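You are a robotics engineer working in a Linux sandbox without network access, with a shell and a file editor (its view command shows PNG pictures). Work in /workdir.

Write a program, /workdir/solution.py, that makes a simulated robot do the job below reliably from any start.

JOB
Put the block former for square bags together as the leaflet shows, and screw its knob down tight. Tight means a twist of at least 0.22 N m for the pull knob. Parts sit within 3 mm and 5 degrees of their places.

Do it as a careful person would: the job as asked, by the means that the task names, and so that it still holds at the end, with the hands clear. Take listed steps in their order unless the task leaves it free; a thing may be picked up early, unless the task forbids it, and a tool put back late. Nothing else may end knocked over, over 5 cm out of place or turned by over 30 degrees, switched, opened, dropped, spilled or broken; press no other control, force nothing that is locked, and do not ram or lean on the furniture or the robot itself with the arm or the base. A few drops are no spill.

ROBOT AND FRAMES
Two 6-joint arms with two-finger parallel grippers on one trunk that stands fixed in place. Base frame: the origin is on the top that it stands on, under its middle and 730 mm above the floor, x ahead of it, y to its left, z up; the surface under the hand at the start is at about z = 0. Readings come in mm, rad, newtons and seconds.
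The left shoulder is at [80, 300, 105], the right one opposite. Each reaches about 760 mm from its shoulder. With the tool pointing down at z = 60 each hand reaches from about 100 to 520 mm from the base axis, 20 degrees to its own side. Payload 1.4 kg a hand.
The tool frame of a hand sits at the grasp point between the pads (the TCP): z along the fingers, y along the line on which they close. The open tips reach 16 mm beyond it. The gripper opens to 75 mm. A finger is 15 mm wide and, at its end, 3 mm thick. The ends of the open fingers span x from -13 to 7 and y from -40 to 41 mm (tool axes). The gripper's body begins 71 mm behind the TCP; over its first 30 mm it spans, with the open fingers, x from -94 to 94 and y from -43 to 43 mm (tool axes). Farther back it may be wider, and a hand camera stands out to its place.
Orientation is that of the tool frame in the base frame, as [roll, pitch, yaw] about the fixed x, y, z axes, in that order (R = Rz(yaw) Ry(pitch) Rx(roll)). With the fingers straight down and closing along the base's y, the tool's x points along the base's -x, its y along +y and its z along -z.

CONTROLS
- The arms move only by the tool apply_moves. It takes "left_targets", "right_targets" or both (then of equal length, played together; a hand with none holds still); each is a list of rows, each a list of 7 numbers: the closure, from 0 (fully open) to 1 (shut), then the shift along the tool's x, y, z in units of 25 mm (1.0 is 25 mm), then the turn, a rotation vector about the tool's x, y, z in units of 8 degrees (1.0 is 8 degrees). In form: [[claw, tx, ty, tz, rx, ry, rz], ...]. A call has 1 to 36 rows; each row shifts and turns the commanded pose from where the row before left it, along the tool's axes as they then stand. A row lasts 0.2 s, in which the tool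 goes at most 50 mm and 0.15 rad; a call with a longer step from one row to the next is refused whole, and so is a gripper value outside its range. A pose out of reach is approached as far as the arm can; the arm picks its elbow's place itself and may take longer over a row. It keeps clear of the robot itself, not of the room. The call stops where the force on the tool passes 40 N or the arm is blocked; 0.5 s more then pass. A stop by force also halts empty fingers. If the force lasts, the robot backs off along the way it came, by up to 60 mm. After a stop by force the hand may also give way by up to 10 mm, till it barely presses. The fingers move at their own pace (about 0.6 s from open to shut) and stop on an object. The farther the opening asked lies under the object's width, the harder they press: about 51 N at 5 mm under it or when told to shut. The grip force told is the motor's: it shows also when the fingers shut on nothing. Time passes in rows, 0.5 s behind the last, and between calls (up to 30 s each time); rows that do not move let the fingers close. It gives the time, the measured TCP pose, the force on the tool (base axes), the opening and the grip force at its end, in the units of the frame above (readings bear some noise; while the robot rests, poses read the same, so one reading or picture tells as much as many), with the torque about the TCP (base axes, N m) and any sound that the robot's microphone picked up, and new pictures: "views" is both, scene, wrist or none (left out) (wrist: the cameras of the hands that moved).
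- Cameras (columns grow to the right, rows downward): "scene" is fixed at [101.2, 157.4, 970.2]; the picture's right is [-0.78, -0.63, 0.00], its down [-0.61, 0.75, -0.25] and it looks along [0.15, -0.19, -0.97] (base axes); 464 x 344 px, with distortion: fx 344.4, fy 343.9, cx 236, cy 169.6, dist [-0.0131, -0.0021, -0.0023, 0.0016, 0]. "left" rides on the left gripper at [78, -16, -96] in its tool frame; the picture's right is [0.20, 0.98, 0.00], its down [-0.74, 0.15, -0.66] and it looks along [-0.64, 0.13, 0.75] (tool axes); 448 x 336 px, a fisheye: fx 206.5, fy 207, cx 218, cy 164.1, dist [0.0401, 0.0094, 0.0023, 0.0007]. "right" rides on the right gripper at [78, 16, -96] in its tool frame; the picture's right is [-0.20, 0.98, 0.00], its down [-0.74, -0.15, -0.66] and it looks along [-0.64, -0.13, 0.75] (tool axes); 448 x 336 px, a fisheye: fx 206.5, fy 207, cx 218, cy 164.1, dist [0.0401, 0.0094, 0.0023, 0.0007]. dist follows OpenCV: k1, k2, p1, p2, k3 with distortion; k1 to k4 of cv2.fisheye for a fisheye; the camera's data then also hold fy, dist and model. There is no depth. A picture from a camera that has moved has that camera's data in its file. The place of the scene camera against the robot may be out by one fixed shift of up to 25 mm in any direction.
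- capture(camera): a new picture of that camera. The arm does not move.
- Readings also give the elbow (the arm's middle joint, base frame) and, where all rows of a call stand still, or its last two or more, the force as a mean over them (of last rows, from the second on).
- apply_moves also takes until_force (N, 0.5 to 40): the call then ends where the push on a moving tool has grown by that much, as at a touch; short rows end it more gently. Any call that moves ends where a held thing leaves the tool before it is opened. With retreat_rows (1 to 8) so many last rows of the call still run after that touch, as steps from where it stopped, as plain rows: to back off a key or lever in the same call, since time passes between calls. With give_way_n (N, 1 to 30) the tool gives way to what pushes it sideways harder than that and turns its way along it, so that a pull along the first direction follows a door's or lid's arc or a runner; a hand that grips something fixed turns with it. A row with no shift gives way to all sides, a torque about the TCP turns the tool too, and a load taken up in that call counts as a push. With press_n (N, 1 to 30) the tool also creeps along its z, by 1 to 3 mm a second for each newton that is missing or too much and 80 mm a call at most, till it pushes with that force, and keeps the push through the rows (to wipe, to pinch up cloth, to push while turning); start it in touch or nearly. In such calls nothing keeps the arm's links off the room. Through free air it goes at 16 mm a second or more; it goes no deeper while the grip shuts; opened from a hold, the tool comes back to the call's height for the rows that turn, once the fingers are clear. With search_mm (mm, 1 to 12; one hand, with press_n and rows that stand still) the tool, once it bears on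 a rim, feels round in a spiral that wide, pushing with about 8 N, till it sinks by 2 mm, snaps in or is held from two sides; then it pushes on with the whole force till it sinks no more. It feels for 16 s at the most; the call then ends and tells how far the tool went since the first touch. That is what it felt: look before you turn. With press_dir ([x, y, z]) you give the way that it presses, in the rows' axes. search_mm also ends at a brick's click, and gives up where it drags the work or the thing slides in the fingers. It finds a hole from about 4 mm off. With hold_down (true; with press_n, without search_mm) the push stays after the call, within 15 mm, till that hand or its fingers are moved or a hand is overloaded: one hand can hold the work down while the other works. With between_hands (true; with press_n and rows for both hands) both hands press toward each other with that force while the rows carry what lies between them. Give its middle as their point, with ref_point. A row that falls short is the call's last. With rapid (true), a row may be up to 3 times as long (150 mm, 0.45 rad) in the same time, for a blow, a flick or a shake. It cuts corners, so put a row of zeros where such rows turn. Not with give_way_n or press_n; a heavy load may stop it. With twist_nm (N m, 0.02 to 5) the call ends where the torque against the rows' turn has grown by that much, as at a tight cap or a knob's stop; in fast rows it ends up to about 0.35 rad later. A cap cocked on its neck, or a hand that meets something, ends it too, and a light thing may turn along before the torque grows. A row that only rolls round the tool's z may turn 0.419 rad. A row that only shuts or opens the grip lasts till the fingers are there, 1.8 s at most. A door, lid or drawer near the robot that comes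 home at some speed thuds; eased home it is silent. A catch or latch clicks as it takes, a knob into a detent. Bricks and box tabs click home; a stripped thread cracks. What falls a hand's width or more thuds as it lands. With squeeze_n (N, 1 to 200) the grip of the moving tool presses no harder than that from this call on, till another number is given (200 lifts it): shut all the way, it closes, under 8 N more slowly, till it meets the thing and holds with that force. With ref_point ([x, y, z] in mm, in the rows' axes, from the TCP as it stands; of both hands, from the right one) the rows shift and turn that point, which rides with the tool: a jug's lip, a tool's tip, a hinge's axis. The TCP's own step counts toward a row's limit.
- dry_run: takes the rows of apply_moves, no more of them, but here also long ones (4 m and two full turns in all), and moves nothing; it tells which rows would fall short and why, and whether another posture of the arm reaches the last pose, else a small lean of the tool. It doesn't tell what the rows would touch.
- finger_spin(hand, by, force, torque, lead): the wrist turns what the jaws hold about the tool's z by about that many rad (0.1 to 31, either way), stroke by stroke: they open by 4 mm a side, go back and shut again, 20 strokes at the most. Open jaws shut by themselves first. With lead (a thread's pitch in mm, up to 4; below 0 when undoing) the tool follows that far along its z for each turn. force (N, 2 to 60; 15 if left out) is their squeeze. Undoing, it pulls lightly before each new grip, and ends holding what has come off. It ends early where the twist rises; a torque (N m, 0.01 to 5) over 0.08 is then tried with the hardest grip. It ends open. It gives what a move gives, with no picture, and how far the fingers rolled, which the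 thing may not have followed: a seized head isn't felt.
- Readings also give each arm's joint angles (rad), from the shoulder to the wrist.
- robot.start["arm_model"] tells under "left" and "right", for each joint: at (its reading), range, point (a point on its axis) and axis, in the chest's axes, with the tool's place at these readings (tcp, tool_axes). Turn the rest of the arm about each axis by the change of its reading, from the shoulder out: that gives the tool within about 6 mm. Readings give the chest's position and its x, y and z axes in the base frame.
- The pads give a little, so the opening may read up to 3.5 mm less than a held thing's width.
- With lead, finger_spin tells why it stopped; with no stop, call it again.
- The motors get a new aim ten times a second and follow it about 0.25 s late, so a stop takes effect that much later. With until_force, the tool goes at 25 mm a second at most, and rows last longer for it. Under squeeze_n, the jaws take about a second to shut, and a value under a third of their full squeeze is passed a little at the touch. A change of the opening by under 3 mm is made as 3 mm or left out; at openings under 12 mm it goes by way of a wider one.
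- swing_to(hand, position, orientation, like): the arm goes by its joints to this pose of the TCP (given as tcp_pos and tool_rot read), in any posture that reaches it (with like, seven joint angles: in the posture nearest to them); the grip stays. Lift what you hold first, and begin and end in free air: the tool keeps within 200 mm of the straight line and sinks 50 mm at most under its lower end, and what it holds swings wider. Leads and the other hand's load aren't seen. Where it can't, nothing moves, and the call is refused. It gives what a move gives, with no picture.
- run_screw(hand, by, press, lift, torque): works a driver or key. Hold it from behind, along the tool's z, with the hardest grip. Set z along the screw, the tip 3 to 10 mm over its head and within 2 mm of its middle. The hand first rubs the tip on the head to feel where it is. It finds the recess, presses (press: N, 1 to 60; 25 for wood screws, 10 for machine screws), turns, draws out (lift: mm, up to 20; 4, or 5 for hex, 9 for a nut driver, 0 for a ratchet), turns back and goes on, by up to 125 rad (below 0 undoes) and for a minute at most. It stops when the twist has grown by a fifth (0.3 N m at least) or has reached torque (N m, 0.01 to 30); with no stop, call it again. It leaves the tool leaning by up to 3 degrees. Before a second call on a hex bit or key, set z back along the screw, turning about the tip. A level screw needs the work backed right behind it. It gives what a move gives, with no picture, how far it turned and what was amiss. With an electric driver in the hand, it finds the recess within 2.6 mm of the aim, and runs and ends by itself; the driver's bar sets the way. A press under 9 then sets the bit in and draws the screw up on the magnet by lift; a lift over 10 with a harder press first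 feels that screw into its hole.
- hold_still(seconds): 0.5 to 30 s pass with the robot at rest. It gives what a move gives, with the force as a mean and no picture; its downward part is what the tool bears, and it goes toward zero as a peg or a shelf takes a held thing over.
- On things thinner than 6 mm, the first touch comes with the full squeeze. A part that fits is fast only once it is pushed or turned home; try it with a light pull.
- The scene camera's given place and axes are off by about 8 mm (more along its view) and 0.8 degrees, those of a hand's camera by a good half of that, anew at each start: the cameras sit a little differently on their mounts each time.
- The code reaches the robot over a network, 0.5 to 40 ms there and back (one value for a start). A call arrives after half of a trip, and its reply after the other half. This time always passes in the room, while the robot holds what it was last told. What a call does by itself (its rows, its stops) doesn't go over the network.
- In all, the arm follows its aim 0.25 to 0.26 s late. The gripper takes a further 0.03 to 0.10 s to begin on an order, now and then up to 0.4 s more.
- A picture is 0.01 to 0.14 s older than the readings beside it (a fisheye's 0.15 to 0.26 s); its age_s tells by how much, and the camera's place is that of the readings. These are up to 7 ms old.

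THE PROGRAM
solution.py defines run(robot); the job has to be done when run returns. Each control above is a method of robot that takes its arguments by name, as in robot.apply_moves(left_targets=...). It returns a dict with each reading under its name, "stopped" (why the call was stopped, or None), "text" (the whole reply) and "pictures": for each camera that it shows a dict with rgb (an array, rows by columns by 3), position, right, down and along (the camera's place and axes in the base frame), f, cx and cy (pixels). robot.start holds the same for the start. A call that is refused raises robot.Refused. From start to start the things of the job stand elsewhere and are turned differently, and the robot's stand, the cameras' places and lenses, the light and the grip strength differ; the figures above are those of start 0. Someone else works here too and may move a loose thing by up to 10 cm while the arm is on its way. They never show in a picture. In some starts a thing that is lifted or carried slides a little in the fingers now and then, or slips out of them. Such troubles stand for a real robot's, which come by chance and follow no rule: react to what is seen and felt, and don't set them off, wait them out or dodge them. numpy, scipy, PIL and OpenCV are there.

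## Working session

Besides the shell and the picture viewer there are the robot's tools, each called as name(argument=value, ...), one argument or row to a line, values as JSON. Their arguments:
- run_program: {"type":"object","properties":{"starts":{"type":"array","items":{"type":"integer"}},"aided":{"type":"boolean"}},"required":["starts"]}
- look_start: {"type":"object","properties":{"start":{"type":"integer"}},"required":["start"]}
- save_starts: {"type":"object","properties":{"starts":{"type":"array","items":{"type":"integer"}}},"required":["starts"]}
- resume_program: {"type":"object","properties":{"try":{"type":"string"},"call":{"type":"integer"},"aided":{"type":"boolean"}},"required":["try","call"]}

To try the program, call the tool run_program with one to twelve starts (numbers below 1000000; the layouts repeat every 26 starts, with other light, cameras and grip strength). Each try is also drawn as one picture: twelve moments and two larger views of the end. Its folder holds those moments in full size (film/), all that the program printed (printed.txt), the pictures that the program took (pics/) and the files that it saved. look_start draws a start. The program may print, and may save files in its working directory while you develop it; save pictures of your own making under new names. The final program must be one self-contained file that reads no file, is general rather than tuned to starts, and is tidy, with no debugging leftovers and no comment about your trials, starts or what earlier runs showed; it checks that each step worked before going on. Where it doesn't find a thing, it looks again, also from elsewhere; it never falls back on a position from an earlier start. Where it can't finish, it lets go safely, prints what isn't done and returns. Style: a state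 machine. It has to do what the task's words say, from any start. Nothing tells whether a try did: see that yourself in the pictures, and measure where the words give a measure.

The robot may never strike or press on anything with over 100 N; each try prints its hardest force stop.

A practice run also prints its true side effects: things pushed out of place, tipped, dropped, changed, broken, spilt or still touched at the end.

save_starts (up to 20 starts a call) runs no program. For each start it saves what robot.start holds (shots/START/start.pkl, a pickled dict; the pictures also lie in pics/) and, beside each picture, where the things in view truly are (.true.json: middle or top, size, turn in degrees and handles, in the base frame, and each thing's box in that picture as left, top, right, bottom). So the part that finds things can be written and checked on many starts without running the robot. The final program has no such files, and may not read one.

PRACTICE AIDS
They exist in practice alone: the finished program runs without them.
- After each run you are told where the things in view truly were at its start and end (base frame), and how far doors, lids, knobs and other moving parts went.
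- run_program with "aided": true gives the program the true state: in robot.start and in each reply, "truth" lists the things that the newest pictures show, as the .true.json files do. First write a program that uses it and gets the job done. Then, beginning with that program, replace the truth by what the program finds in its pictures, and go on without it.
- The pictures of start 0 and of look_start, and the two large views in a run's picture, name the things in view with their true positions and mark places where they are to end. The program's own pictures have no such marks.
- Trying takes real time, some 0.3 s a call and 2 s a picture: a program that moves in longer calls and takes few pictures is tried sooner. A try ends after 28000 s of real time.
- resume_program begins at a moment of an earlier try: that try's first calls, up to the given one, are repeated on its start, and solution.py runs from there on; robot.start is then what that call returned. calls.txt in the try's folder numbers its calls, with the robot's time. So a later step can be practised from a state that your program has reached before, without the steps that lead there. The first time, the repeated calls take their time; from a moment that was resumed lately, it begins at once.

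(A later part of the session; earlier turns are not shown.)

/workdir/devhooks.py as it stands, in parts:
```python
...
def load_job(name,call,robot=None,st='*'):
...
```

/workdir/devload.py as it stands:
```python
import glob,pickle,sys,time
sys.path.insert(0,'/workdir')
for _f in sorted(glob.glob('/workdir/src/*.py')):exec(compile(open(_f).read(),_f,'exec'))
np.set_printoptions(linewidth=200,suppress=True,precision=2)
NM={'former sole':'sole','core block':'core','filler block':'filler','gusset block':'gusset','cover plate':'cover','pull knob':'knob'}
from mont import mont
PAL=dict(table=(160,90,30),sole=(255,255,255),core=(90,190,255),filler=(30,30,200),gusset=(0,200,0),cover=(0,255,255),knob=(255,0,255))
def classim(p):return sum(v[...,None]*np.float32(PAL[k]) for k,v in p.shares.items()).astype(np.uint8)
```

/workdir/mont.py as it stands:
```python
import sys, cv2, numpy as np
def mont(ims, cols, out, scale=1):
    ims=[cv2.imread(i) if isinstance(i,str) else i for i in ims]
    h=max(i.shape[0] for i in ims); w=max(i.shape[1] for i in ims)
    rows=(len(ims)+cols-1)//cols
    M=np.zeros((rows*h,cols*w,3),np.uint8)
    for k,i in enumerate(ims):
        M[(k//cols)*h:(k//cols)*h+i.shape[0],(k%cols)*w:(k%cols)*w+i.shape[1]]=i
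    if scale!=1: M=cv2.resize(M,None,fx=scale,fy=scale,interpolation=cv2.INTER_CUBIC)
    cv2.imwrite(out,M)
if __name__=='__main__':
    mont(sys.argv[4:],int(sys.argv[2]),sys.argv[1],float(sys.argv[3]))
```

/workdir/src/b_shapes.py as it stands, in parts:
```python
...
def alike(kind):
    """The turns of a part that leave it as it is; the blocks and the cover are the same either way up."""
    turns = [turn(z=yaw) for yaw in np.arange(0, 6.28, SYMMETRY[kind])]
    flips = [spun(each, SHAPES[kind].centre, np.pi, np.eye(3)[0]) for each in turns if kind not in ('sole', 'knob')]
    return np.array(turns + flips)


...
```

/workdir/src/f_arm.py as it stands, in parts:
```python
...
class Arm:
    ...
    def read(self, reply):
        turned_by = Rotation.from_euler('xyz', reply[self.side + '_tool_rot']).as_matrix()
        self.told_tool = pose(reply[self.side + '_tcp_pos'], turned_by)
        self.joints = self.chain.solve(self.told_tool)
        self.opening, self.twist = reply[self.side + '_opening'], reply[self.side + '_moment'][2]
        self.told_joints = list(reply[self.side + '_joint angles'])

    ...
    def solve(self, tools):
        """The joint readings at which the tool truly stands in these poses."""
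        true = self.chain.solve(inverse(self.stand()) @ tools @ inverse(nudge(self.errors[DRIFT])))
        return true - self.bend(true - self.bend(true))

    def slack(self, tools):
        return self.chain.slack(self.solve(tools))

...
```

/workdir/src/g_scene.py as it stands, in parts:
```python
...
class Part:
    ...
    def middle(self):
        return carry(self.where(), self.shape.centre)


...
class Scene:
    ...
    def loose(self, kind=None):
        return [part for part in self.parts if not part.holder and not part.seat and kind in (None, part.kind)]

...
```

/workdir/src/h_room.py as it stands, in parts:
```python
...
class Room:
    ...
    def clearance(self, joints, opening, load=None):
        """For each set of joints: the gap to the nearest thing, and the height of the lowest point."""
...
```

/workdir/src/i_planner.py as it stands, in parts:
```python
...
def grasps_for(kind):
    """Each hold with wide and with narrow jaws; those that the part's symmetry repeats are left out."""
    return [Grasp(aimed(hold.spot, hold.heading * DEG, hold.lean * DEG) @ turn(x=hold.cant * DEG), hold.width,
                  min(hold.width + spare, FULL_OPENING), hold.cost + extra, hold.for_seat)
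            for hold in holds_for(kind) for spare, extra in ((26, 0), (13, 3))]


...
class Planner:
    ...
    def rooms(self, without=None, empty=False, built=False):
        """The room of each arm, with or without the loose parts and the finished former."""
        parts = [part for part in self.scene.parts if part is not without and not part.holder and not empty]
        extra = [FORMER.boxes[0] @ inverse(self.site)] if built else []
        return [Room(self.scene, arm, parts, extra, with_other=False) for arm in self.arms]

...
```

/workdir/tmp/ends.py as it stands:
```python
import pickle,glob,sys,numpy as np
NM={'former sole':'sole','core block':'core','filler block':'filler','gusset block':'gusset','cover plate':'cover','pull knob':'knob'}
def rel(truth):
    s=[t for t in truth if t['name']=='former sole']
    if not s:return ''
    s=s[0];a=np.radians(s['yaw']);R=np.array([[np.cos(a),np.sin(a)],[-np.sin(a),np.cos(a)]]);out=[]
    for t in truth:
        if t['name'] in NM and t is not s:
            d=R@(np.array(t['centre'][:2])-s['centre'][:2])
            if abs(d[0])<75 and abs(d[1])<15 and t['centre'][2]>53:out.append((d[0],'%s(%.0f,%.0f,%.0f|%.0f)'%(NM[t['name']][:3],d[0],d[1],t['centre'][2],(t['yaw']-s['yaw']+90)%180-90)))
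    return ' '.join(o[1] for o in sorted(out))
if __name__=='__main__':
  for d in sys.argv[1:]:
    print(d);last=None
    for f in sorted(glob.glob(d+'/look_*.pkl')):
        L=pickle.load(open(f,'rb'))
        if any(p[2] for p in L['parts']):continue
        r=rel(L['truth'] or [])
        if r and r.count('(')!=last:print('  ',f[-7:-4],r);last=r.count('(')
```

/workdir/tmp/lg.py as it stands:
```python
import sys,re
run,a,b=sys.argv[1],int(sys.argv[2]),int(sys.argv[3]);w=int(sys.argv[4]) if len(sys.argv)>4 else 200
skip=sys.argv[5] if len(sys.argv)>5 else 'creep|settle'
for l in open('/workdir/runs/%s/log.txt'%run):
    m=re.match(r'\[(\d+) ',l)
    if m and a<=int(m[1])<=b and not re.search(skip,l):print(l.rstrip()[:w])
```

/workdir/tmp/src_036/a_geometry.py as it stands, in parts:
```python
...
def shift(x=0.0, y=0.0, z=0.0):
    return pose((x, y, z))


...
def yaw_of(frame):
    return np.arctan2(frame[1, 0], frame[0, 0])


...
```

```bash
cd /workdir && cat src/a_geometry.py src/b_shapes.py
```

```text
import collections
import functools
import itertools

import cv2
import numpy as np
from scipy.sparse.csgraph import dijkstra
from scipy.spatial import ConvexHull
from scipy.spatial.distance import cdist
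from scipy.spatial.transform import Rotation

# ----------------------------------------------------------------------------
# Rigid poses, as 4 x 4 matrices in mm
# ----------------------------------------------------------------------------
DEG = np.pi / 180
UP = np.array([0.0, 0.0, 1.0])


def rotation(vector):
    angle = np.sqrt(vector[0] ** 2 + vector[1] ** 2 + vector[2] ** 2)
    if angle < 1e-12:
        return np.eye(3)
    x, y, z = np.asarray(vector) / angle
    cross = np.array([[0, -z, y], [z, 0, -x], [-y, x, 0]])
    return np.eye(3) + np.sin(angle) * cross + (1 - np.cos(angle)) * cross @ cross


def rotation_vector(matrix):
    axis = 0.5 * np.array([matrix[2, 1] - matrix[1, 2], matrix[0, 2] - matrix[2, 0],
                           matrix[1, 0] - matrix[0, 1]])
    sine, cosine = np.sqrt(axis @ axis), 0.5 * (np.trace(matrix) - 1)
    if cosine < -0.99:
        return Rotation.from_matrix(matrix).as_rotvec()
    return axis if sine < 1e-9 else axis * np.arctan2(sine, cosine) / sine


def pose(position=(0, 0, 0), matrix=None):
    result = np.eye(4)
    result[:3, 3] = position
    if matrix is not None:
        result[:3, :3] = matrix
    return result


def shift(x=0.0, y=0.0, z=0.0):
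    return pose((x, y, z))


def turn(x=0.0, y=0.0, z=0.0):
    return pose(matrix=rotation((x, y, z)))


def upright(x, y, yaw, z=0.0):
    return pose((x, y, z), rotation((0, 0, yaw)))


def inverse(frame):
    return pose(-frame[:3, :3].T @ frame[:3, 3], frame[:3, :3].T)


def carry(frame, points):
    """Points taken into a frame, or one point into each of several frames."""
    return np.asarray(points) @ frame[..., :3, :3].swapaxes(-1, -2) + frame[..., :3, 3]


def nudge(step):
    """The pose of a small step: three shifts, then a rotation vector."""
    return pose(step[:3], rotation(step[3:]))


def step_between(first, second):
    """The step, in the axes of the first pose, that leads to the second."""
    relative = inverse(first) @ second
    return np.r_[relative[:3, 3], rotation_vector(relative[:3, :3])]


def yaw_of(frame):
    return np.arctan2(frame[1, 0], frame[0, 0])


def wrap(angle, period=2 * np.pi):
    return (angle + period / 2) % period - period / 2


def length(vector):
    return float(np.linalg.norm(vector))


def spun(frame, centre, angle, axis=UP):
    """The pose after a turn about an axis through a point."""
    return pose(centre) @ pose(matrix=rotation(angle * axis)) @ pose(-centre) @ frame
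# ----------------------------------------------------------------------------
# Shapes: convex pieces to hide things behind, and edges to match in pictures
# ----------------------------------------------------------------------------
def box(low, high):
    """The six planes (outward normal, offset) that bound a box."""
    return np.c_[np.vstack([np.eye(3), -np.eye(3)]), np.r_[-np.asarray(high), low]]


class Shape:
    def __init__(self, pieces, edges=(), spacing=3.0, outline_only=False, boxy=True, contrast=9.0):
        self.outline_only, self.contrast = outline_only, contrast
        self.corners = [np.asarray(piece, float) for piece in pieces]
        self.planes = [np.unique(ConvexHull(c).equations.round(5), axis=0) for c in self.corners]
        every = np.vstack(self.corners)
        self.low, self.high = every.min(0), every.max(0)
        self.boxes = [box(piece.min(0), piece.max(0)) for piece in ([every] if boxy else self.corners)]
        hull = every[ConvexHull(every).vertices]
        self.skeleton = np.unique(((hull[:, None] + hull[None]) / 2).reshape(-1, 3), axis=0) if len(hull) < 30 else hull
        self.centre = (self.low + self.high) / 2
        self.radius = length(self.high - self.low) / 2
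        self.edges = np.asarray(edges, float).reshape(-1, 2, 3)
        points, along, owner = [], [], []
        for index, (start, end) in enumerate(self.edges):
            size = length(end - start)
            count = max(1, round(size / spacing))
            for fraction in (np.arange(count) + 0.5) / count:
                points.append(start + fraction * (end - start))
                along.append((end - start) / size)
                owner.append(index)
        self.points, self.along, self.owner = np.array(points), np.array(along), np.array(owner)

    def distance(self, points):
        """Roughly how far points lie outside the shape."""
        return np.min([(points @ planes[:, :3].T + planes[:, 3]).max(1) for planes in self.planes], 0)

    def entry(self, eye, rays, grow=0.0):
        """Where each ray from the eye enters the shape, in ray lengths (inf: never)."""
        nearest = np.full(len(rays), np.inf)
        for planes in self.planes:
            gap = planes[:, :3] @ eye + planes[:, 3] - grow
            rate = (planes[:, :3] / -(gap[:, None] + 1e-9)) @ rays.T
            facing = gap > 0
            enter = rate[facing].min(0, initial=1e9)
            hit = (enter > 0) & (enter > rate[~facing].max(0, initial=0))
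            nearest[hit] = np.minimum(nearest[hit], 1 / enter[hit])
        return nearest


def at_height(outline, z):
    return [(x, y, z) for x, y in outline]


def prism(outline, bottom, top):
    return at_height(outline, bottom) + at_height(outline, top)


def loop(points, closed=True):
    return list(zip(points, points[1:] + points[:1] if closed else points[1:]))


def risers(outline, bottom, top):
    return list(zip(at_height(outline, bottom), at_height(outline, top)))


def rectangle(x0, x1, y0, y1):
    return [(x0, y0), (x1, y0), (x1, y1), (x0, y1)]


def square(half):
    return rectangle(-half, half, -half, half)


def circle(radius, sides=16):
    return [(radius * np.cos(a), radius * np.sin(a)) for a in np.arange(sides) * 2 * np.pi / sides]


def mirrored(outline):
    return [(x, -y) for x, y in outline]


def prism_edges(outline, bottom, top):
    return loop(at_height(outline, bottom)) + loop(at_height(outline, top)) + risers(outline, bottom, top)


def pierced_slab(half_x, half_y, half_hole, bottom, top):
    """The pieces of a slab with a square hole through its middle."""
    return [prism(outline, bottom, top) for outline in (
        rectangle(-half_x, -half_hole, -half_y, half_y), rectangle(half_hole, half_x, -half_y, half_y),
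        rectangle(-half_x, half_x, -half_y, -half_hole), rectangle(-half_x, half_x, half_hole, half_y))]


def turned(profile, sides):
    """Pieces and edges of a many-sided body, from (radius, height) pairs."""
    rings = [at_height(circle(radius, sides), z) for radius, z in profile]
    edges = [edge for ring in rings for edge in loop(ring)]
    return [sum(rings, [])], edges + [edge for low, high in zip(rings, rings[1:]) for edge in zip(low, high)]


# ----------------------------------------------------------------------------
# The parts of the block former: z up from the foot, x along the row of blocks
# ----------------------------------------------------------------------------
BLOCK_HEIGHT, HALF_WIDTH, HALF_LENGTH = 100.0, 25.0, 69.6
PLATE_HEIGHT, COVER_HEIGHT, STUD_TOP = 6.0, 12.0, 125.0


def tongue(face, side):
    """The piece and the edges of a dovetail tongue with tapered ends."""
    def outline(neck, wide, depth):
        return [(face, -neck), (face + side * depth, -wide), (face + side * depth, wide), (face, neck)]
    full, end = outline(7.0, 10.6, 8.0), outline(5.1, 8.6, 6.1)
    rings = [at_height(end, 0), at_height(full, 6), at_height(full, BLOCK_HEIGHT - 6), at_height(end, BLOCK_HEIGHT)]
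    edges = [edge for ring in rings for edge in loop(ring, False)]
    return sum(rings, []), edges + [edge for low, high in zip(rings, rings[1:]) for edge in zip(low, high)]


def cheeks(face):
    """Half the outline of a grooved face, from its corner inward, and the pieces beside the groove."""
    half = [(face, HALF_WIDTH), (face, 7.8), (face + 8.5, 11.3)]
    cheek = half + [(face + 8.5, HALF_WIDTH)]
    return half, [prism(outline, 0, BLOCK_HEIGHT) for outline in (cheek, mirrored(cheek))]


def core_shape():
    (front, front_edges), (back, back_edges) = tongue(19, 1), tongue(-19, -1)
    edges = front_edges + back_edges + risers(rectangle(-19, 19, -HALF_WIDTH, HALF_WIDTH), 0, BLOCK_HEIGHT)
    side = [(19, 5.1), (19, HALF_WIDTH), (-19, HALF_WIDTH), (-19, 5.1)]
    for z in (0, BLOCK_HEIGHT):
        edges += loop(at_height(side, z), False) + loop(at_height(mirrored(side), z), False)
        edges += loop(at_height(square(6.6), z))
    return Shape(pierced_slab(19, HALF_WIDTH, 6.6, 0, BLOCK_HEIGHT) + [front, back], edges)


def filler_shape():
    (nose, edges), (groove, pieces) = tongue(8, 1), cheeks(-16)
    half = [(8, 5.1), (8, HALF_WIDTH)] + groove
    for z in (0, BLOCK_HEIGHT):
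        edges += loop(at_height(half + mirrored(half)[::-1], z), False)
    edges += risers(half[1:] + mirrored(half[1:]), 0, BLOCK_HEIGHT)
    return Shape(pieces + [nose, prism(rectangle(-7.5, 8, -HALF_WIDTH, HALF_WIDTH), 0, BLOCK_HEIGHT)], edges)


def gusset_shape():
    groove, pieces = cheeks(-13)
    half = [(13, 19), (13, HALF_WIDTH)] + groove
    wing = [(-4.5, 0), (4, 0), (13, 19), (13, HALF_WIDTH), (-4.5, HALF_WIDTH)]
    pieces += [prism(outline, 0, BLOCK_HEIGHT) for outline in (wing, mirrored(wing))]
    return Shape(pieces, prism_edges([(4, 0)] + half + mirrored(half)[::-1], 0, BLOCK_HEIGHT))


def cover_shape():
    edges = prism_edges(rectangle(-HALF_LENGTH, HALF_LENGTH, -HALF_WIDTH, HALF_WIDTH), 0, COVER_HEIGHT)
    edges += loop(at_height(square(6.7), 0)) + loop(at_height(square(6.7), COVER_HEIGHT))
    return Shape(pierced_slab(HALF_LENGTH, HALF_WIDTH, 6.7, 0, COVER_HEIGHT), edges)


def sole_shape():
    plate = rectangle(-HALF_LENGTH, HALF_LENGTH, -HALF_WIDTH, HALF_WIDTH)
    tip = at_height(square(3.8), 115.7)
    pieces = [prism(plate, 0, PLATE_HEIGHT), prism(square(6), PLATE_HEIGHT, 112.7) + tip,
              prism(circle(4, 8), 115.7, STUD_TOP)]
    edges = prism_edges(plate, 0, PLATE_HEIGHT) + prism_edges(square(6), PLATE_HEIGHT, 112.7)
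    return Shape(pieces, edges, boxy=False, contrast=5.5)


def knob_shape():
    neck, neck_edges = turned([(11, 0), (11, 13)], 16)
    head, head_edges = turned([(11, 13), (19, 18), (19, 30.5), (15.3, 35)], 12)
    return Shape(neck + head, neck_edges + head_edges, outline_only=True)


# ----------------------------------------------------------------------------
# The hand, in the tool frame
# ----------------------------------------------------------------------------
FULL_OPENING, FINGER_TIP = 75.0, 16.4
FINGER_FRONT = [(5.8, 2.8, 15.7), (6.2, 5.1, 1.5), (7.1, 7.1, -13.5), (8.3, 14.2, -33.5), (9, 24, -56), (9, 24, -65)]
FINGER_BACK = [(-5.8, 0.7, 16.4), (-19.1, 0.7, 1.2), (-29, 0.7, -13.5), (-41, 0.7, -33.5), (-60, 0.7, -56),
               (-88, 0.7, -65)]


@functools.lru_cache(maxsize=None)
def hand_shape(opening):
    """The fingers and their carriage; the edges are the outline of the fingers' ends."""
    pieces, edges = [prism(rectangle(-94, 10, -52, 52), -92, -65)], []
    for side in (1, -1):
        front, back = [[(x, side * (y + opening / 2), z) for x, y, z in line] for line in (FINGER_FRONT, FINGER_BACK)]
        inner = [(x - 1.2, b[1], z + 0.7) for (x, _, z), b in zip(front, back)]
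        pieces += [front[a:b] + back[a:b] + inner[a:b] for a, b in ((0, 2), (1, 3), (2, 4), (3, 6))]
        edges += loop(front[3::-1] + inner[:1] + back[:3], False)
    return Shape(pieces, edges, spacing=2.0)


SHAPES = {'sole': sole_shape(), 'core': core_shape(), 'filler': filler_shape(), 'gusset': gusset_shape(),
          'cover': cover_shape(), 'knob': knob_shape()}
FORMER = Shape([prism(rectangle(-HALF_LENGTH, HALF_LENGTH, -HALF_WIDTH, HALF_WIDTH), 0, STUD_TOP)])
SYMMETRY = {'sole': np.pi, 'core': np.pi, 'filler': 2 * np.pi, 'gusset': 2 * np.pi, 'cover': np.pi, 'knob': np.pi / 6}


# The directions in a part that point down when it stands, or lies fallen, on the table
UNDERSIDES = {'sole': [-UP, (0, 0.985, 0.174)], 'core': [-UP, (0, 1, 0), (1, 0, 0), (0.874, 0.486, 0)],
              'filler': [-UP, (0, 1, 0), (1, 0, 0), (-1, 0, 0)], 'gusset': [-UP, (0, 1, 0), (1, 0, 0), (-1, 0, 0)],
              'cover': [-UP], 'knob': [-UP, UP, (0.966, 0.259, 0), (0.884, 0.237, -0.403)]}


@functools.lru_cache(maxsize=None)
def alike(kind):
    """The turns of a part that leave it as it is; the blocks and the cover are the same either way up."""
    turns = [turn(z=yaw) for yaw in np.arange(0, 6.28, SYMMETRY[kind])]
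    flips = [spun(each, SHAPES[kind].centre, np.pi, np.eye(3)[0]) for each in turns if kind not in ('sole', 'knob')]
    return np.array(turns + flips)


def laid(kind, frame, underside):
    """A pose, tipped about the part's middle and lowered until that side rests on the table."""
    shape, down = SHAPES[kind], frame[:3, :3] @ underside
    axis = np.cross(down, -UP) + (1e-9, 0, 0)
    frame = spun(frame, carry(frame, shape.centre), np.arctan2(length(axis), -down[2]), axis / length(axis))
    return shift(z=-carry(frame, np.vstack(shape.corners))[:, 2].min()) @ frame


def at_rest(kind, frame):
    """The nearest pose in which a part can rest on the table."""
    undersides = np.vstack([alike(kind)[:, :3, :3] @ underside for underside in UNDERSIDES[kind]])
    return laid(kind, frame, undersides[(undersides @ frame[2, :3]).argmin()])


@functools.lru_cache(maxsize=None)
def resting_poses(kind, spacing):
    """For each way to rest, standing first: the poses round the origin, so many degrees apart."""
    result = []
    for underside in UNDERSIDES[kind]:
        frame = laid(kind, pose(-SHAPES[kind].centre), underside)
        repeats = np.sum(alike(kind)[:, :3, :3] @ underside @ underside > 0.99)
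        result.append(np.array([turn(z=yaw * DEG) @ frame for yaw in np.arange(0, 360 / repeats, spacing)]))
    return result


@functools.lru_cache(maxsize=None)
def propped_poses(kind):
    """Poses round the origin in which a part may be propped on something; blocks and cover at any slant."""
    undersides = UNDERSIDES[kind] if kind in ('sole', 'knob') else [
        (x, y, -np.cos(slant)) for slant in np.arange(0, 91, 15) * DEG
        for x, y in circle(np.sin(slant), max(1, round(24 * np.sin(slant))))]
    frames = [laid(kind, pose(-SHAPES[kind].centre), underside) for underside in undersides]
    return np.array([turn(z=yaw * DEG) @ frame for frame in frames for yaw in range(0, 360, 3 if kind == 'sole' else 15)])


def is_standing(kind, frame):
    return (frame @ alike(kind))[:, 2, 2].max() > 0.95


def most_like(kind, frame, model):
    """Of the poses that a part's symmetry makes equal, the one turned most like the model."""
    return max(frame @ alike(kind), key=lambda option: (option[:3, :3] * model[:3, :3]).sum())


# The leaflet is a tent whose printed face looks toward its -y
LEAFLET_FRONT, LEAFLET_RIDGE, LEAFLET_HALF = np.array([0, -96.0, 0]), np.array([0, 38.0, 265]), 210.0
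LEAFLET_YELLOW = [(-149, 89), (-49, 73), (51, 111), (150, 69)]
LEAFLET = Shape([[np.add(point, (x, 0, 0)) for x in (-LEAFLET_HALF, LEAFLET_HALF)
                  for point in (LEAFLET_FRONT, LEAFLET_RIDGE, -LEAFLET_FRONT)]])

# Where each part belongs on the sole, in the leaflet's order: the seat that it fits onto, how far
# it slides from first touch to its seat, and its play there (mm along, across and up; degrees)
Seat = collections.namedtuple('Seat', 'kind place anchor slide play')
SEATS = {
    'sole': Seat('sole', np.eye(4), None, 0.0, None),
    'core': Seat('core', shift(z=PLATE_HEIGHT), 'sole', STUD_TOP - PLATE_HEIGHT, (0.5, 0.5, 0.2, 2.5)),
    'first filler': Seat('filler', upright(35.5, 0, 0, PLATE_HEIGHT), 'core', BLOCK_HEIGHT, (0.6, 0.6, 0.2, 1.5)),
    'second filler': Seat('filler', upright(-35.5, 0, np.pi, PLATE_HEIGHT), 'core', BLOCK_HEIGHT, (0.6, 0.6, 0.2, 1.5)),
    'first gusset': Seat('gusset', upright(57, 0, 0, PLATE_HEIGHT), 'first filler', BLOCK_HEIGHT, (0.6, 0.6, 0.2, 1.5)),
    'second gusset': Seat('gusset', upright(-57, 0, np.pi, PLATE_HEIGHT), 'second filler', BLOCK_HEIGHT, (0.6, 0.6, 0.2, 1.5)),
    'cover': Seat('cover', shift(z=PLATE_HEIGHT + BLOCK_HEIGHT), 'core', 19.0, (0.7, 0.7, 0.2, 2.5)),
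    'knob': Seat('knob', shift(z=PLATE_HEIGHT + BLOCK_HEIGHT + COVER_HEIGHT), 'cover', 7.0, (0.7, 0.7, 3.0, 10.0))}
```

```bash
cd /workdir && ls runs/043_start127 | grep plan | head -20; python3 tmp/lg.py 043_start127 0 200 200 'creep|settle|STATE' | head -70
```

```text
job_070_002_plan.pkl
job_092_008_plan.pkl
job_1009_169_plan.pkl
job_1033_174_plan.pkl
job_1057_179_plan.pkl
job_1081_184_plan.pkl
job_1105_189_plan.pkl
job_1129_194_plan.pkl
job_1153_199_plan.pkl
job_1177_204_plan.pkl
job_117_011_plan.pkl
job_1201_209_plan.pkl
job_1225_214_plan.pkl
job_1249_219_plan.pkl
job_1273_224_plan.pkl
job_1297_229_plan.pkl
job_1321_234_plan.pkl
job_1345_239_plan.pkl
job_1369_244_plan.pkl
job_1393_249_plan.pkl
[70 t155] look 20 l cor s0.90 c0.92 u8, NEW sol[517, 20, 17] up[0.0, -1.0, -0.1] s0.77 c0.68 r256
[70 t155] >> the left hand takes the core to a free spot
[73 t174] look 21 l gus s0.88 c0.95 u2, cor s0.87 c0.91 u2
[76 t184] look 22 l gus s0.88 c0.92 u1, cor s0.88 c0.91 u1, sol s0.78 c0.66 u0
[84 t194] look 23 l cor* s0.87 c0.88 u1, gus s0.88 c0.92 u2, sol s0.79 c0.72 u2
[85 t197] REPLY apply_moves stopped in row 6 (left hand): the held thing left the tool; the commanded pose is now the measured one []
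[85 t197] >> set_down: the left arm stopped: stopped in row 6 (left hand): the held thing left the tool; the commanded pose is now the measured one
[87 t199] >> the core has slipped out of the hand
[92 t207]   FORGET core [424.  60.  50.] None
[92 t207] look 24 l cor FAIL s0.13 c-0.78 u27, NEW cor[518, 95, 30] up[-1.0, -0.2, 0.0] s0.90 c0.90 r229
[92 t207]   FORGET core [424.  60.  50.] None
[92 t207] >> the right hand shoves the sole into the open
[96 t246]   FORGET sole [516.  20.  17.] None
[96 t246] look 25 r sol FAIL s0.54 c-0.38 u7
[112 t270] look 26 r
[114 t283] look 27 r
[117 t303]   FORGET core [518.  94.  30.] None
[117 t303] look 28 l NEW cor[512, 108, 29] up[-1.0, -0.3, 0.0] s0.84 c0.93 r269, NEW sol[510, 43, 15] up[0.0, -1.0, -0.2] s0.77 c0.70 r315
[117 t303]   FORGET sole [518.  64.  15.] None
[117 t303] >> the left hand takes the core to a free spot
[120 t337] look 29 l cor s0.88 c0.94 u4, sol s0.89 c0.88 u1
[123 t346] look 30 l cor s0.87 c0.94 u18, sol s0.89 c0.91 u1
[131 t356] look 31 l cor* s0.84 c0.88 u1, sol s0.89 c0.88 u5
[133 t364] look 32 l cor* s0.88 c0.90 u0, fil s0.94 c0.78 u3
[141 t374] look 33 l cor s0.89 c0.94 u2
[141 t374] >> the left hand shoves the sole into the open
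[144 t386] look 34 l sol s0.87 c0.88 u4
[161 t419] look 35 r gus s0.83 c0.96 u2
[163 t425] look 36 r
[165 t431] look 37 r
[167 t438]   FORGET sole [477. -38.  15.] None
[167 t438] look 38 r NEW sol[511, 0, 15] up[-0.0, -1.0, -0.2] s0.63 c0.56 r330
[167 t438]   FORGET sole [477. -38.  15.] None
[167 t438] >> the left hand shoves the sole into the open
[171 t456] look 39 l
[187 t482]   FORGET sole [479. -80.  15.] None
[187 t482] look 40 l
[189 t495] look 41 l gus s0.89 c0.92 u1
[191 t506] look 42 l NEW sol[507, -46, 14] up[0.0, -1.0, -0.2] s0.82 c0.72 r299
[191 t506]   FORGET sole [479. -80.  15.] None
[191 t506] >> the left hand shoves the sole into the open
[194 t522] look 43 l sol s0.84 c0.92 u4
```

```bash
cd /workdir && sed -n 245,300p src/g_scene.py; cat src/f_arm.py | sed -n 1,140p
```

```text
            self.bare |= footprint_gap(part.shape, part.frame, TABLE_CELLS) < 25
        known = (footprint_gap(LEAFLET, self.leaflet, TABLE_CELLS) < 20) | (np.linalg.norm(TABLE_CELLS, axis=-1) < 75)
        for arm in self.rig.arms:
            known |= (np.abs(TABLE_CELLS - arm.chain.base) < MOUNTING_PLATE + 20).all(-1)
        patches = cv2.morphologyEx(np.uint8(~self.bare & ~known), cv2.MORPH_OPEN, np.ones((5, 5)))
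        self.cluttered = cv2.dilate(patches, np.ones((7, 7))) > 0

    def clutter_at(self, points):
        cells = np.round((points[..., :2] - TABLE_CELLS[0, 0, :2]) / 10).astype(int)
        cells = np.clip(cells, 0, np.array(self.cluttered.shape) - 1)
        return self.cluttered[cells[..., 0], cells[..., 1]]

    def measure_mount(self, sight):
        """The outline of the fingers tells how the camera sits on the hand."""
        for _ in range(2):
            hand, guess = sight.own_hand()
            slopes = sight.slopes(guess, sight.camera_slopes(), in_hand=True)
            spread = self.belief.foresee(slopes)
            starts = [shift(x, y) @ guess for x in (-4, 0, 4) for y in (-4, 0, 4)]
            match = max((Match(sight, hand, guess, spread, start, [], (6, 4, 2, 2)) for start in starts),
                        key=lambda match: match.support)
            if match.support > 0.8:
                self.belief.update(slopes, match.information, match.pull)
                sight.hand_depth = sight.depth_map([sight.own_hand()])
                return True
        return False

    def settle_drift(self, sight):
        """The small errors that the arm's model leaves change as the arm moves on."""
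        arm = sight.arm
        keep = np.exp(-0.02 - length(sight.joints - arm.looked_from) / 0.6)
        self.belief.fade(arm.slot[DRIFT], keep, ARM_DOUBT[DRIFT] * np.sqrt(1 - keep ** 2))
        arm.errors[DRIFT] *= keep
        arm.looked_from = sight.joints

    def study(self, sight, search=True):
        """Follow the known parts in a picture, then look in it for others."""
        self.settle_drift(sight)
        camera_slopes = sight.camera_slopes()
        parts = sorted(self.parts, key=lambda part: length(sight.frame_of(part)[:3, 3]))
        missed = [part for part in parts if part.holder in (None, sight.arm) and not self.follow(sight, part, camera_slopes)]
        if any(part.seat and not self.is_buried(part) for part in missed):
            self.find_former(sight, camera_slopes, self.top_part() in missed or not self.former_in(sight))
            sight.former_missed = not self.former_in(sight)
        if search and self.former_in(sight):
            self.search_seats(sight, camera_slopes)
        while search and self.search(sight, camera_slopes):
            pass

    def former_in(self, sight):
        return any(part.sight is sight for part in self.seated.values() if part.kind != 'knob' and not self.is_buried(part))

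    def is_buried(self, part):
        """Under its blocks only a rim of the sole shows, which mirrors the table's colour."""
        return part.seat == 'sole' and 'first filler' in self.seated

# ----------------------------------------------------------------------------
# An arm: where it truly is, what room it takes, and how it is moved
# ----------------------------------------------------------------------------
class Trouble(Exception):
    """A step did not work out."""


class Stopped(Trouble):
    """The robot ended a move early."""


def spread_of(mm, degrees):
    return np.r_[np.broadcast_to(mm, 3), np.broadcast_to(degrees, 3) * DEG]


STAND, OFFSET, SAG, DRIFT, MOUNT = (slice(6 * index, 6 * index + 6) for index in range(5))
ARM_DOUBT = np.r_[spread_of(4.0, 0.8), np.full(6, 1.4 * DEG), np.array([0, 0.1, 0.3, 1.2, 2.0, 0]) * DEG,
                  spread_of(0.7, 0.22), spread_of((2.6, 2.8, 4.8), 0.4)]
# Per joint, in rad: how far the command has to lead it either way, the least move that it makes
# cleanly, and the error that is not worth a move; then by how many rows it trails the shoulder
FRICTION_LEAD = np.array([[-5, -13, -20, -14, -12, -9], [5, 11, 7, 10, 12, 9]]) * 1e-3
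RUN_UP = np.array([14, 14, 25, 25, 20, 20]) * 1e-3
JOINT_TOLERANCE = np.array([1.0, 1.5, 1.5, 1.5, 1.5, 5.0]) * 1e-3
SLOWNESS = np.array([0, 0, 0, 0.5, 0.4, 0.4])
STIFFNESS = np.array([80, 80, 80, 20, 20, 20])


@functools.lru_cache(maxsize=None)
def hand_balls(side, opening):
    """Balls (x, y, z, radius) that cover the hand, fingers first."""
    balls = []
    for sign, z in itertools.product((1, -1), (14, 7, 0, -10, -22, -36, -54)):
        radius = np.interp(-z, (-14, 14, 56), (2.0, 3.6, 12.5))
        front, back = 7 - radius, np.interp(-z, (-16, 33, 56), (-6, -41, -60)) + radius
        for x in np.linspace(back, front, 3 if z > -15 else 4):
            balls.append((x, sign * (opening / 2 + radius), z, radius))
    balls += [(x, y, -80, 17) for x in (-82, -56, -30, -4) for y in (-38, -13, 13, 38)]
    toward = -16 if side == 'left' else 16
    balls += [(-44, 0, -112, 36), (10, 0, -112, 16), (35, toward / 3, -112, 15), (58, toward / 2, -112, 16),
              (85, toward, -105, 25)]
    return np.array(balls, float)


class Arm:
    def __init__(self, rig, side):
        start = rig.robot.start
        self.rig, self.side = rig, side
        self.inward = -1 if side == 'left' else 1
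        self.chain = Chain(start['arm_model'][side], np.array(start['chest position']))
        self.read(start)
        self.command, self.in_step = self.told_tool, False
        self.cast = colour_cast(start['pictures'][side]['rgb'])
        self.dazzled = np.mean(start['pictures'][side]['rgb'].min(2) > 245) > 0.4
        self.told_mount = inverse(self.told_tool) @ Picture(start['pictures'][side], self.cast).told_pose
        self.errors = np.zeros(len(ARM_DOUBT))
        self.looked_from = self.joints
        self.leads = collections.defaultdict(FRICTION_LEAD.copy)
        self.closure, self.load = 0.0, None
        rig.belief.enrol(self, ARM_DOUBT)

    def read(self, reply):
        turned_by = Rotation.from_euler('xyz', reply[self.side + '_tool_rot']).as_matrix()
        self.told_tool = pose(reply[self.side + '_tcp_pos'], turned_by)
        self.joints = self.chain.solve(self.told_tool)
        self.opening, self.twist = reply[self.side + '_opening'], reply[self.side + '_moment'][2]
        self.told_joints = list(reply[self.side + '_joint angles'])

    def correct(self, step):
        self.errors += step

    # Where it truly is
    def stand(self):
        return pose(self.chain.base) @ nudge(self.errors[STAND]) @ pose(-self.chain.base)

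    def bend(self, joints):
        return self.errors[OFFSET] + self.errors[SAG] * self.chain.gravity(joints)

    def tool(self, joints=None):
        joints = self.joints if joints is None else joints
        return self.stand() @ self.chain.forward(joints + self.bend(joints)) @ nudge(self.errors[DRIFT])

    def mount(self):
        return self.told_mount @ nudge(self.errors[MOUNT])

    def solve(self, tools):
        """The joint readings at which the tool truly stands in these poses."""
        true = self.chain.solve(inverse(self.stand()) @ tools @ inverse(nudge(self.errors[DRIFT])))
        return true - self.bend(true - self.bend(true))

    def slack(self, tools):
        return self.chain.slack(self.solve(tools))

    def eased(self, tool):
        """Joints for a pose, leaning it outward as little as the joints' ranges call for."""
        outward = tool[:3, 3] - self.chain.base
        axis = np.cross(outward, UP) / length(outward[:2])
        joints = self.solve(np.array([spun(tool, tool[:3, 3], lean * DEG, axis) for lean in range(0, 62, 2)]))
        return joints[np.minimum(self.chain.slack(joints), 0.06).argmax()]

    def posture(self, bearing, radius, height, lean, roll=0.0):
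        """Joints for a pose given round the arm's base; bearing and roll count toward the other arm."""
        heading = self.inward * bearing * DEG
        spot = self.chain.base + (radius * np.cos(heading), radius * np.sin(heading), height)
        return self.solve(aimed(spot, heading + self.inward * roll * DEG, lean * DEG))

    def balls(self, joints, opening, load=None):
        """Centres and radii of balls that cover hand, load, wrist and forearm, for a batch of joints."""
        (_, elbow, hinge, wrist), swung, axes = self.chain.frames(joints + self.bend(joints))
        hand = hand_balls(self.side, round(opening))
        if load is not None:
            points = carry(load.frame, load.shape.points[::len(load.shape.points) // 70])
            hand = np.vstack([hand, np.c_[points, np.ones(len(points))]])
        centres = wrist[:, None] + (hand[:, :3] + self.chain.reach) @ axes.transpose(0, 2, 1)
        links = [wrist, wrist + 58 * swung[..., 0]] + [hinge + share * (elbow - hinge) for share in (0, .25, .5, .75, 1)]
        centres = np.concatenate([centres, np.stack(links, 1)], 1)
        return carry(self.stand(), centres), np.r_[hand[:, 3], np.full(len(links), 46.0)]

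    # How it is moved
    @property
    def lead(self):
        return self.leads[self.load and self.load.kind]

    def lead_for(self, way):
        return np.where(way > 0, self.lead[1], self.lead[0])

    def waypoints(self, start, end, pace):
        """A straight line in joint space, cut into rows."""
        marks = self.chain.forward(np.linspace(start, end, 9))
        steps = np.array([step_between(a, b) for a, b in zip(marks, marks[1:])])
        count = 8 * max(np.linalg.norm(steps[:, :3], axis=1).max() / pace,
                        np.linalg.norm(steps[:, 3:], axis=1).max() / min(0.12, pace / 200))
        return list(np.linspace(start, end, max(1, int(np.ceil(count))) + 1)[1:])

    def row(self, step=np.zeros(6)):
        return [float(value) for value in np.r_[self.closure, step[:3] / 25, step[3:] / (8 * DEG)]]

    def send(self, rows, **options):
        for first in range(0, len(rows), 36):
            reply = self.rig.call('apply_moves', **{self.side + '_targets': rows[first:first + 36]}, **options)
            if reply['stopped'] or 'out of reach' in reply['text']:
```

```bash
cd /workdir && cat > tmp/t_sole.py <<'EOF'
exec(open('/workdir/devload.py').read());exec(open('/workdir/devhooks.py').read())
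say=lambda *a:None
P=builtins.print
for call in map(int,sys.argv[2:]):
    job,st=load_job(sys.argv[1],call,st='plan')
    sc,pl=job.scene,job.planner
    P('call',call,[(p.kind[:3],p.middle().round().astype(int).tolist()) for p in sc.parts],'leaflet',sc.leaflet[:2,3].round(),round(yaw_of(sc.leaflet)/DEG),'site',None if pl.site is None else pl.site[:2,3])
    s=sc.loose('sole')
    if not s:continue
    s=s[0];P(' up',s.frame[2,:3],'stud dir',s.frame[:3,2])
    gr=grasps_for('sole')
    for room in pl.rooms(s):
        arm=room.arm
        for gi,g in enumerate(gr):
            if gi<24 or gi%2:continue
            for al in alike('sole'):
                t=s.frame@al@g.tool
                if t[2,2]>-0.2:continue
                sl=min(arm.slack(t[None])[0],arm.slack((shift(z=15)@t)[None])[0])
                vis=np.array([shift(z=15)@t]+[t@shift(z=-b) for b in (0,NEAR,HOVER)])
                c=room.clearance(np.nan_to_num(arm.solve(vis)),g.opening)
                P('  ',arm.side,gi,'z',t[:3,2],'x',t[:3,0],'slack %.2f'%sl,c[:,0].round(),c[:,1].round(1))
EOF
OMP_NUM_THREADS=1 python3 tmp/t_sole.py 043_start127 141 350 457
```

```text
call 141 [('gus', [374, 206, 50]), ('gus', [355, -234, 50]), ('cov', [277, -351, 6]), ('fil', [177, 187, 50]), ('kno', [210, 124, 17]), ('fil', [209, -179, 50]), ('cor', [324, 312, 29]), ('sol', [511, 41, 14])] leaflet [655.  55.] -95 site [275. -25.]
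 up [ 0.01 -0.99 -0.17] stud dir [ 0.88  0.45 -0.17]
   left 24 z [-0.54 -0.29 -0.79] x [-0.71 -0.35  0.61] slack -1.00 [84. 84. 84. 84.] [321.3 321.3 321.3 321.3]
   left 26 z [-0.54 -0.29 -0.79] x [ 0.71  0.35 -0.61] slack -1.00 [84. 84. 84. 84.] [321.3 321.3 321.3 321.3]
   left 28 z [-0.44 -0.23 -0.87] x [-0.78 -0.39  0.5 ] slack -1.00 [84. 84. 84. 84.] [321.3 321.3 321.3 321.3]
   left 30 z [-0.44 -0.23 -0.87] x [ 0.78  0.39 -0.5 ] slack -1.00 [84. 84. 84. 84.] [321.3 321.3 321.3 321.3]
   left 32 z [ 0.01 -0.01 -1.  ] x [-0.89 -0.45 -0.  ] slack -1.00 [84. 84. 84. 84.] [321.3 321.3 321.3 321.3]
   left 34 z [ 0.01 -0.01 -1.  ] x [0.89 0.45 0.  ] slack -0.03 [ 1. -6. 84. 84.] [ 18.7   3.7 321.3 321.3]
   right 24 z [-0.54 -0.29 -0.79] x [-0.71 -0.35  0.61] slack -1.00 [83. 83. 83. 83.] [321.4 321.4 321.4 321.4]
   right 26 z [-0.54 -0.29 -0.79] x [ 0.71  0.35 -0.61] slack -1.00 [83. 83. 83. 83.] [321.4 321.4 321.4 321.4]
   right 28 z [-0.44 -0.23 -0.87] x [-0.78 -0.39  0.5 ] slack -1.00 [83. 83. 83. 83.] [321.4 321.4 321.4 321.4]
   right 30 z [-0.44 -0.23 -0.87] x [ 0.78  0.39 -0.5 ] slack -1.00 [83. 83. 83. 83.] [321.4 321.4 321.4 321.4]
   right 32 z [ 0.01 -0.01 -1.  ] x [-0.89 -0.45 -0.  ] slack -1.00 [83. 83. 83. 83.] [321.4 321.4 321.4 321.4]
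   right 34 z [ 0.01 -0.01 -1.  ] x [0.89 0.45 0.  ] slack -1.00 [83. 83. 83. 83.] [321.4 321.4 321.4 321.4]
call 350 [('gus', [374, 206, 50]), ('gus', [356, -234, 50]), ('cov', [278, -350, 6]), ('fil', [177, 187, 50]), ('kno', [210, 124, 17]), ('fil', [210, -179, 50]), ('cor', [324, 312, 29]), ('sol', [489, -109, 15])] leaflet [655.  55.] -95 site [275. -25.]
 up [ 0.   -0.99 -0.16] stud dir [ 0.99  0.02 -0.16]
   left 24 z [-0.6  -0.01 -0.8 ] x [-0.8  -0.01  0.6 ] slack -1.00 [84. 84. 84. 84.] [321.2 321.2 321.2 321.2]
   left 26 z [-0.6  -0.01 -0.8 ] x [ 0.8   0.01 -0.6 ] slack -1.00 [84. 84. 84. 84.] [321.2 321.2 321.2 321.2]
   left 28 z [-0.49 -0.01 -0.87] x [-0.87 -0.01  0.49] slack -1.00 [84. 84. 84. 84.] [321.2 321.2 321.2 321.2]
   left 30 z [-0.49 -0.01 -0.87] x [ 0.87  0.01 -0.49] slack -1.00 [84. 84. 84. 84.] [321.2 321.2 321.2 321.2]
   left 32 z [ 0.01 -0.   -1.  ] x [-1.   -0.02 -0.01] slack -1.00 [84. 84. 84. 84.] [321.2 321.2 321.2 321.2]
   left 34 z [ 0.01 -0.   -1.  ] x [1.   0.02 0.01] slack -1.00 [84. 84. 84. 84.] [321.2 321.2 321.2 321.2]
   right 24 z [-0.6  -0.01 -0.8 ] x [-0.8  -0.01  0.6 ] slack -1.00 [83. 83. 83. 83.] [321.5 321.5 321.5 321.5]
   right 26 z [-0.6  -0.01 -0.8 ] x [ 0.8   0.01 -0.6 ] slack -1.00 [83. 83. 83. 83.] [321.5 321.5 321.5 321.5]
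   right 28 z [-0.49 -0.01 -0.87] x [-0.87 -0.01  0.49] slack -1.00 [83. 83. 83. 83.] [321.5 321.5 321.5 321.5]
   right 30 z [-0.49 -0.01 -0.87] x [ 0.87  0.01 -0.49] slack -1.00 [83. 83. 83. 83.] [321.5 321.5 321.5 321.5]
   right 32 z [ 0.01 -0.   -1.  ] x [-1.   -0.02 -0.01] slack -1.00 [83. 83. 83. 83.] [321.5 321.5 321.5 321.5]
   right 34 z [ 0.01 -0.   -1.  ] x [1.   0.02 0.01] slack -0.64 [-11. -17.   0.  17.] [20.  5. 43. 80.]
call 457 [('gus', [374, 207, 50]), ('gus', [312, -181, 50]), ('cov', [278, -350, 6]), ('fil', [176, 188, 50]), ('kno', [210, 124, 17]), ('fil', [209, -178, 50]), ('cor', [323, 312, 29]), ('sol', [470, -193, 15])] leaflet [655.  55.] -95 site [275. -25.]
 up [-0.   -0.98 -0.17] stud dir [ 0.9  -0.39 -0.17]
   left 24 z [-0.56  0.25 -0.79] x [-0.72  0.32  0.62] slack -1.00 [85. 85. 85. 85.] [321.2 321.2 321.2 321.2]
   left 26 z [-0.56  0.25 -0.79] x [ 0.72 -0.32 -0.62] slack -1.00 [85. 85. 85. 85.] [321.2 321.2 321.2 321.2]
   left 28 z [-0.46  0.2  -0.87] x [-0.79  0.35  0.5 ] slack -1.00 [85. 85. 85. 85.] [321.2 321.2 321.2 321.2]
   left 30 z [-0.46  0.2  -0.87] x [ 0.79 -0.35 -0.5 ] slack -1.00 [85. 85. 85. 85.] [321.2 321.2 321.2 321.2]
   left 32 z [ 0.  0. -1.] x [-0.92  0.4  -0.  ] slack -1.00 [85. 85. 85. 85.] [321.2 321.2 321.2 321.2]
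   left 34 z [ 0.  0. -1.] x [ 0.92 -0.4   0.  ] slack -1.00 [85. 85. 85. 85.] [321.2 321.2 321.2 321.2]
   right 24 z [-0.56  0.25 -0.79] x [-0.72  0.32  0.62] slack -1.00 [83. 83. 83. 83.] [321.6 321.6 321.6 321.6]
   right 26 z [-0.56  0.25 -0.79] x [ 0.72 -0.32 -0.62] slack -1.00 [83. 83. 83. 83.] [321.6 321.6 321.6 321.6]
   right 28 z [-0.46  0.2  -0.87] x [-0.79  0.35  0.5 ] slack -1.00 [83. 83. 83. 83.] [321.6 321.6 321.6 321.6]
   right 30 z [-0.46  0.2  -0.87] x [ 0.79 -0.35 -0.5 ] slack -0.55 [-13. -20.  83.  83.] [ 18.9   3.9 321.6 321.6]
   right 32 z [ 0.  0. -1.] x [-0.92  0.4  -0.  ] slack 0.18 [ -6. -13.   4.  21.] [19.7  4.7 42.7 79.7]
   right 34 z [ 0.  0. -1.] x [ 0.92 -0.4   0.  ] slack -0.36 [27. 27. 27. 36.] [19.7  4.7 42.7 79.7]
```

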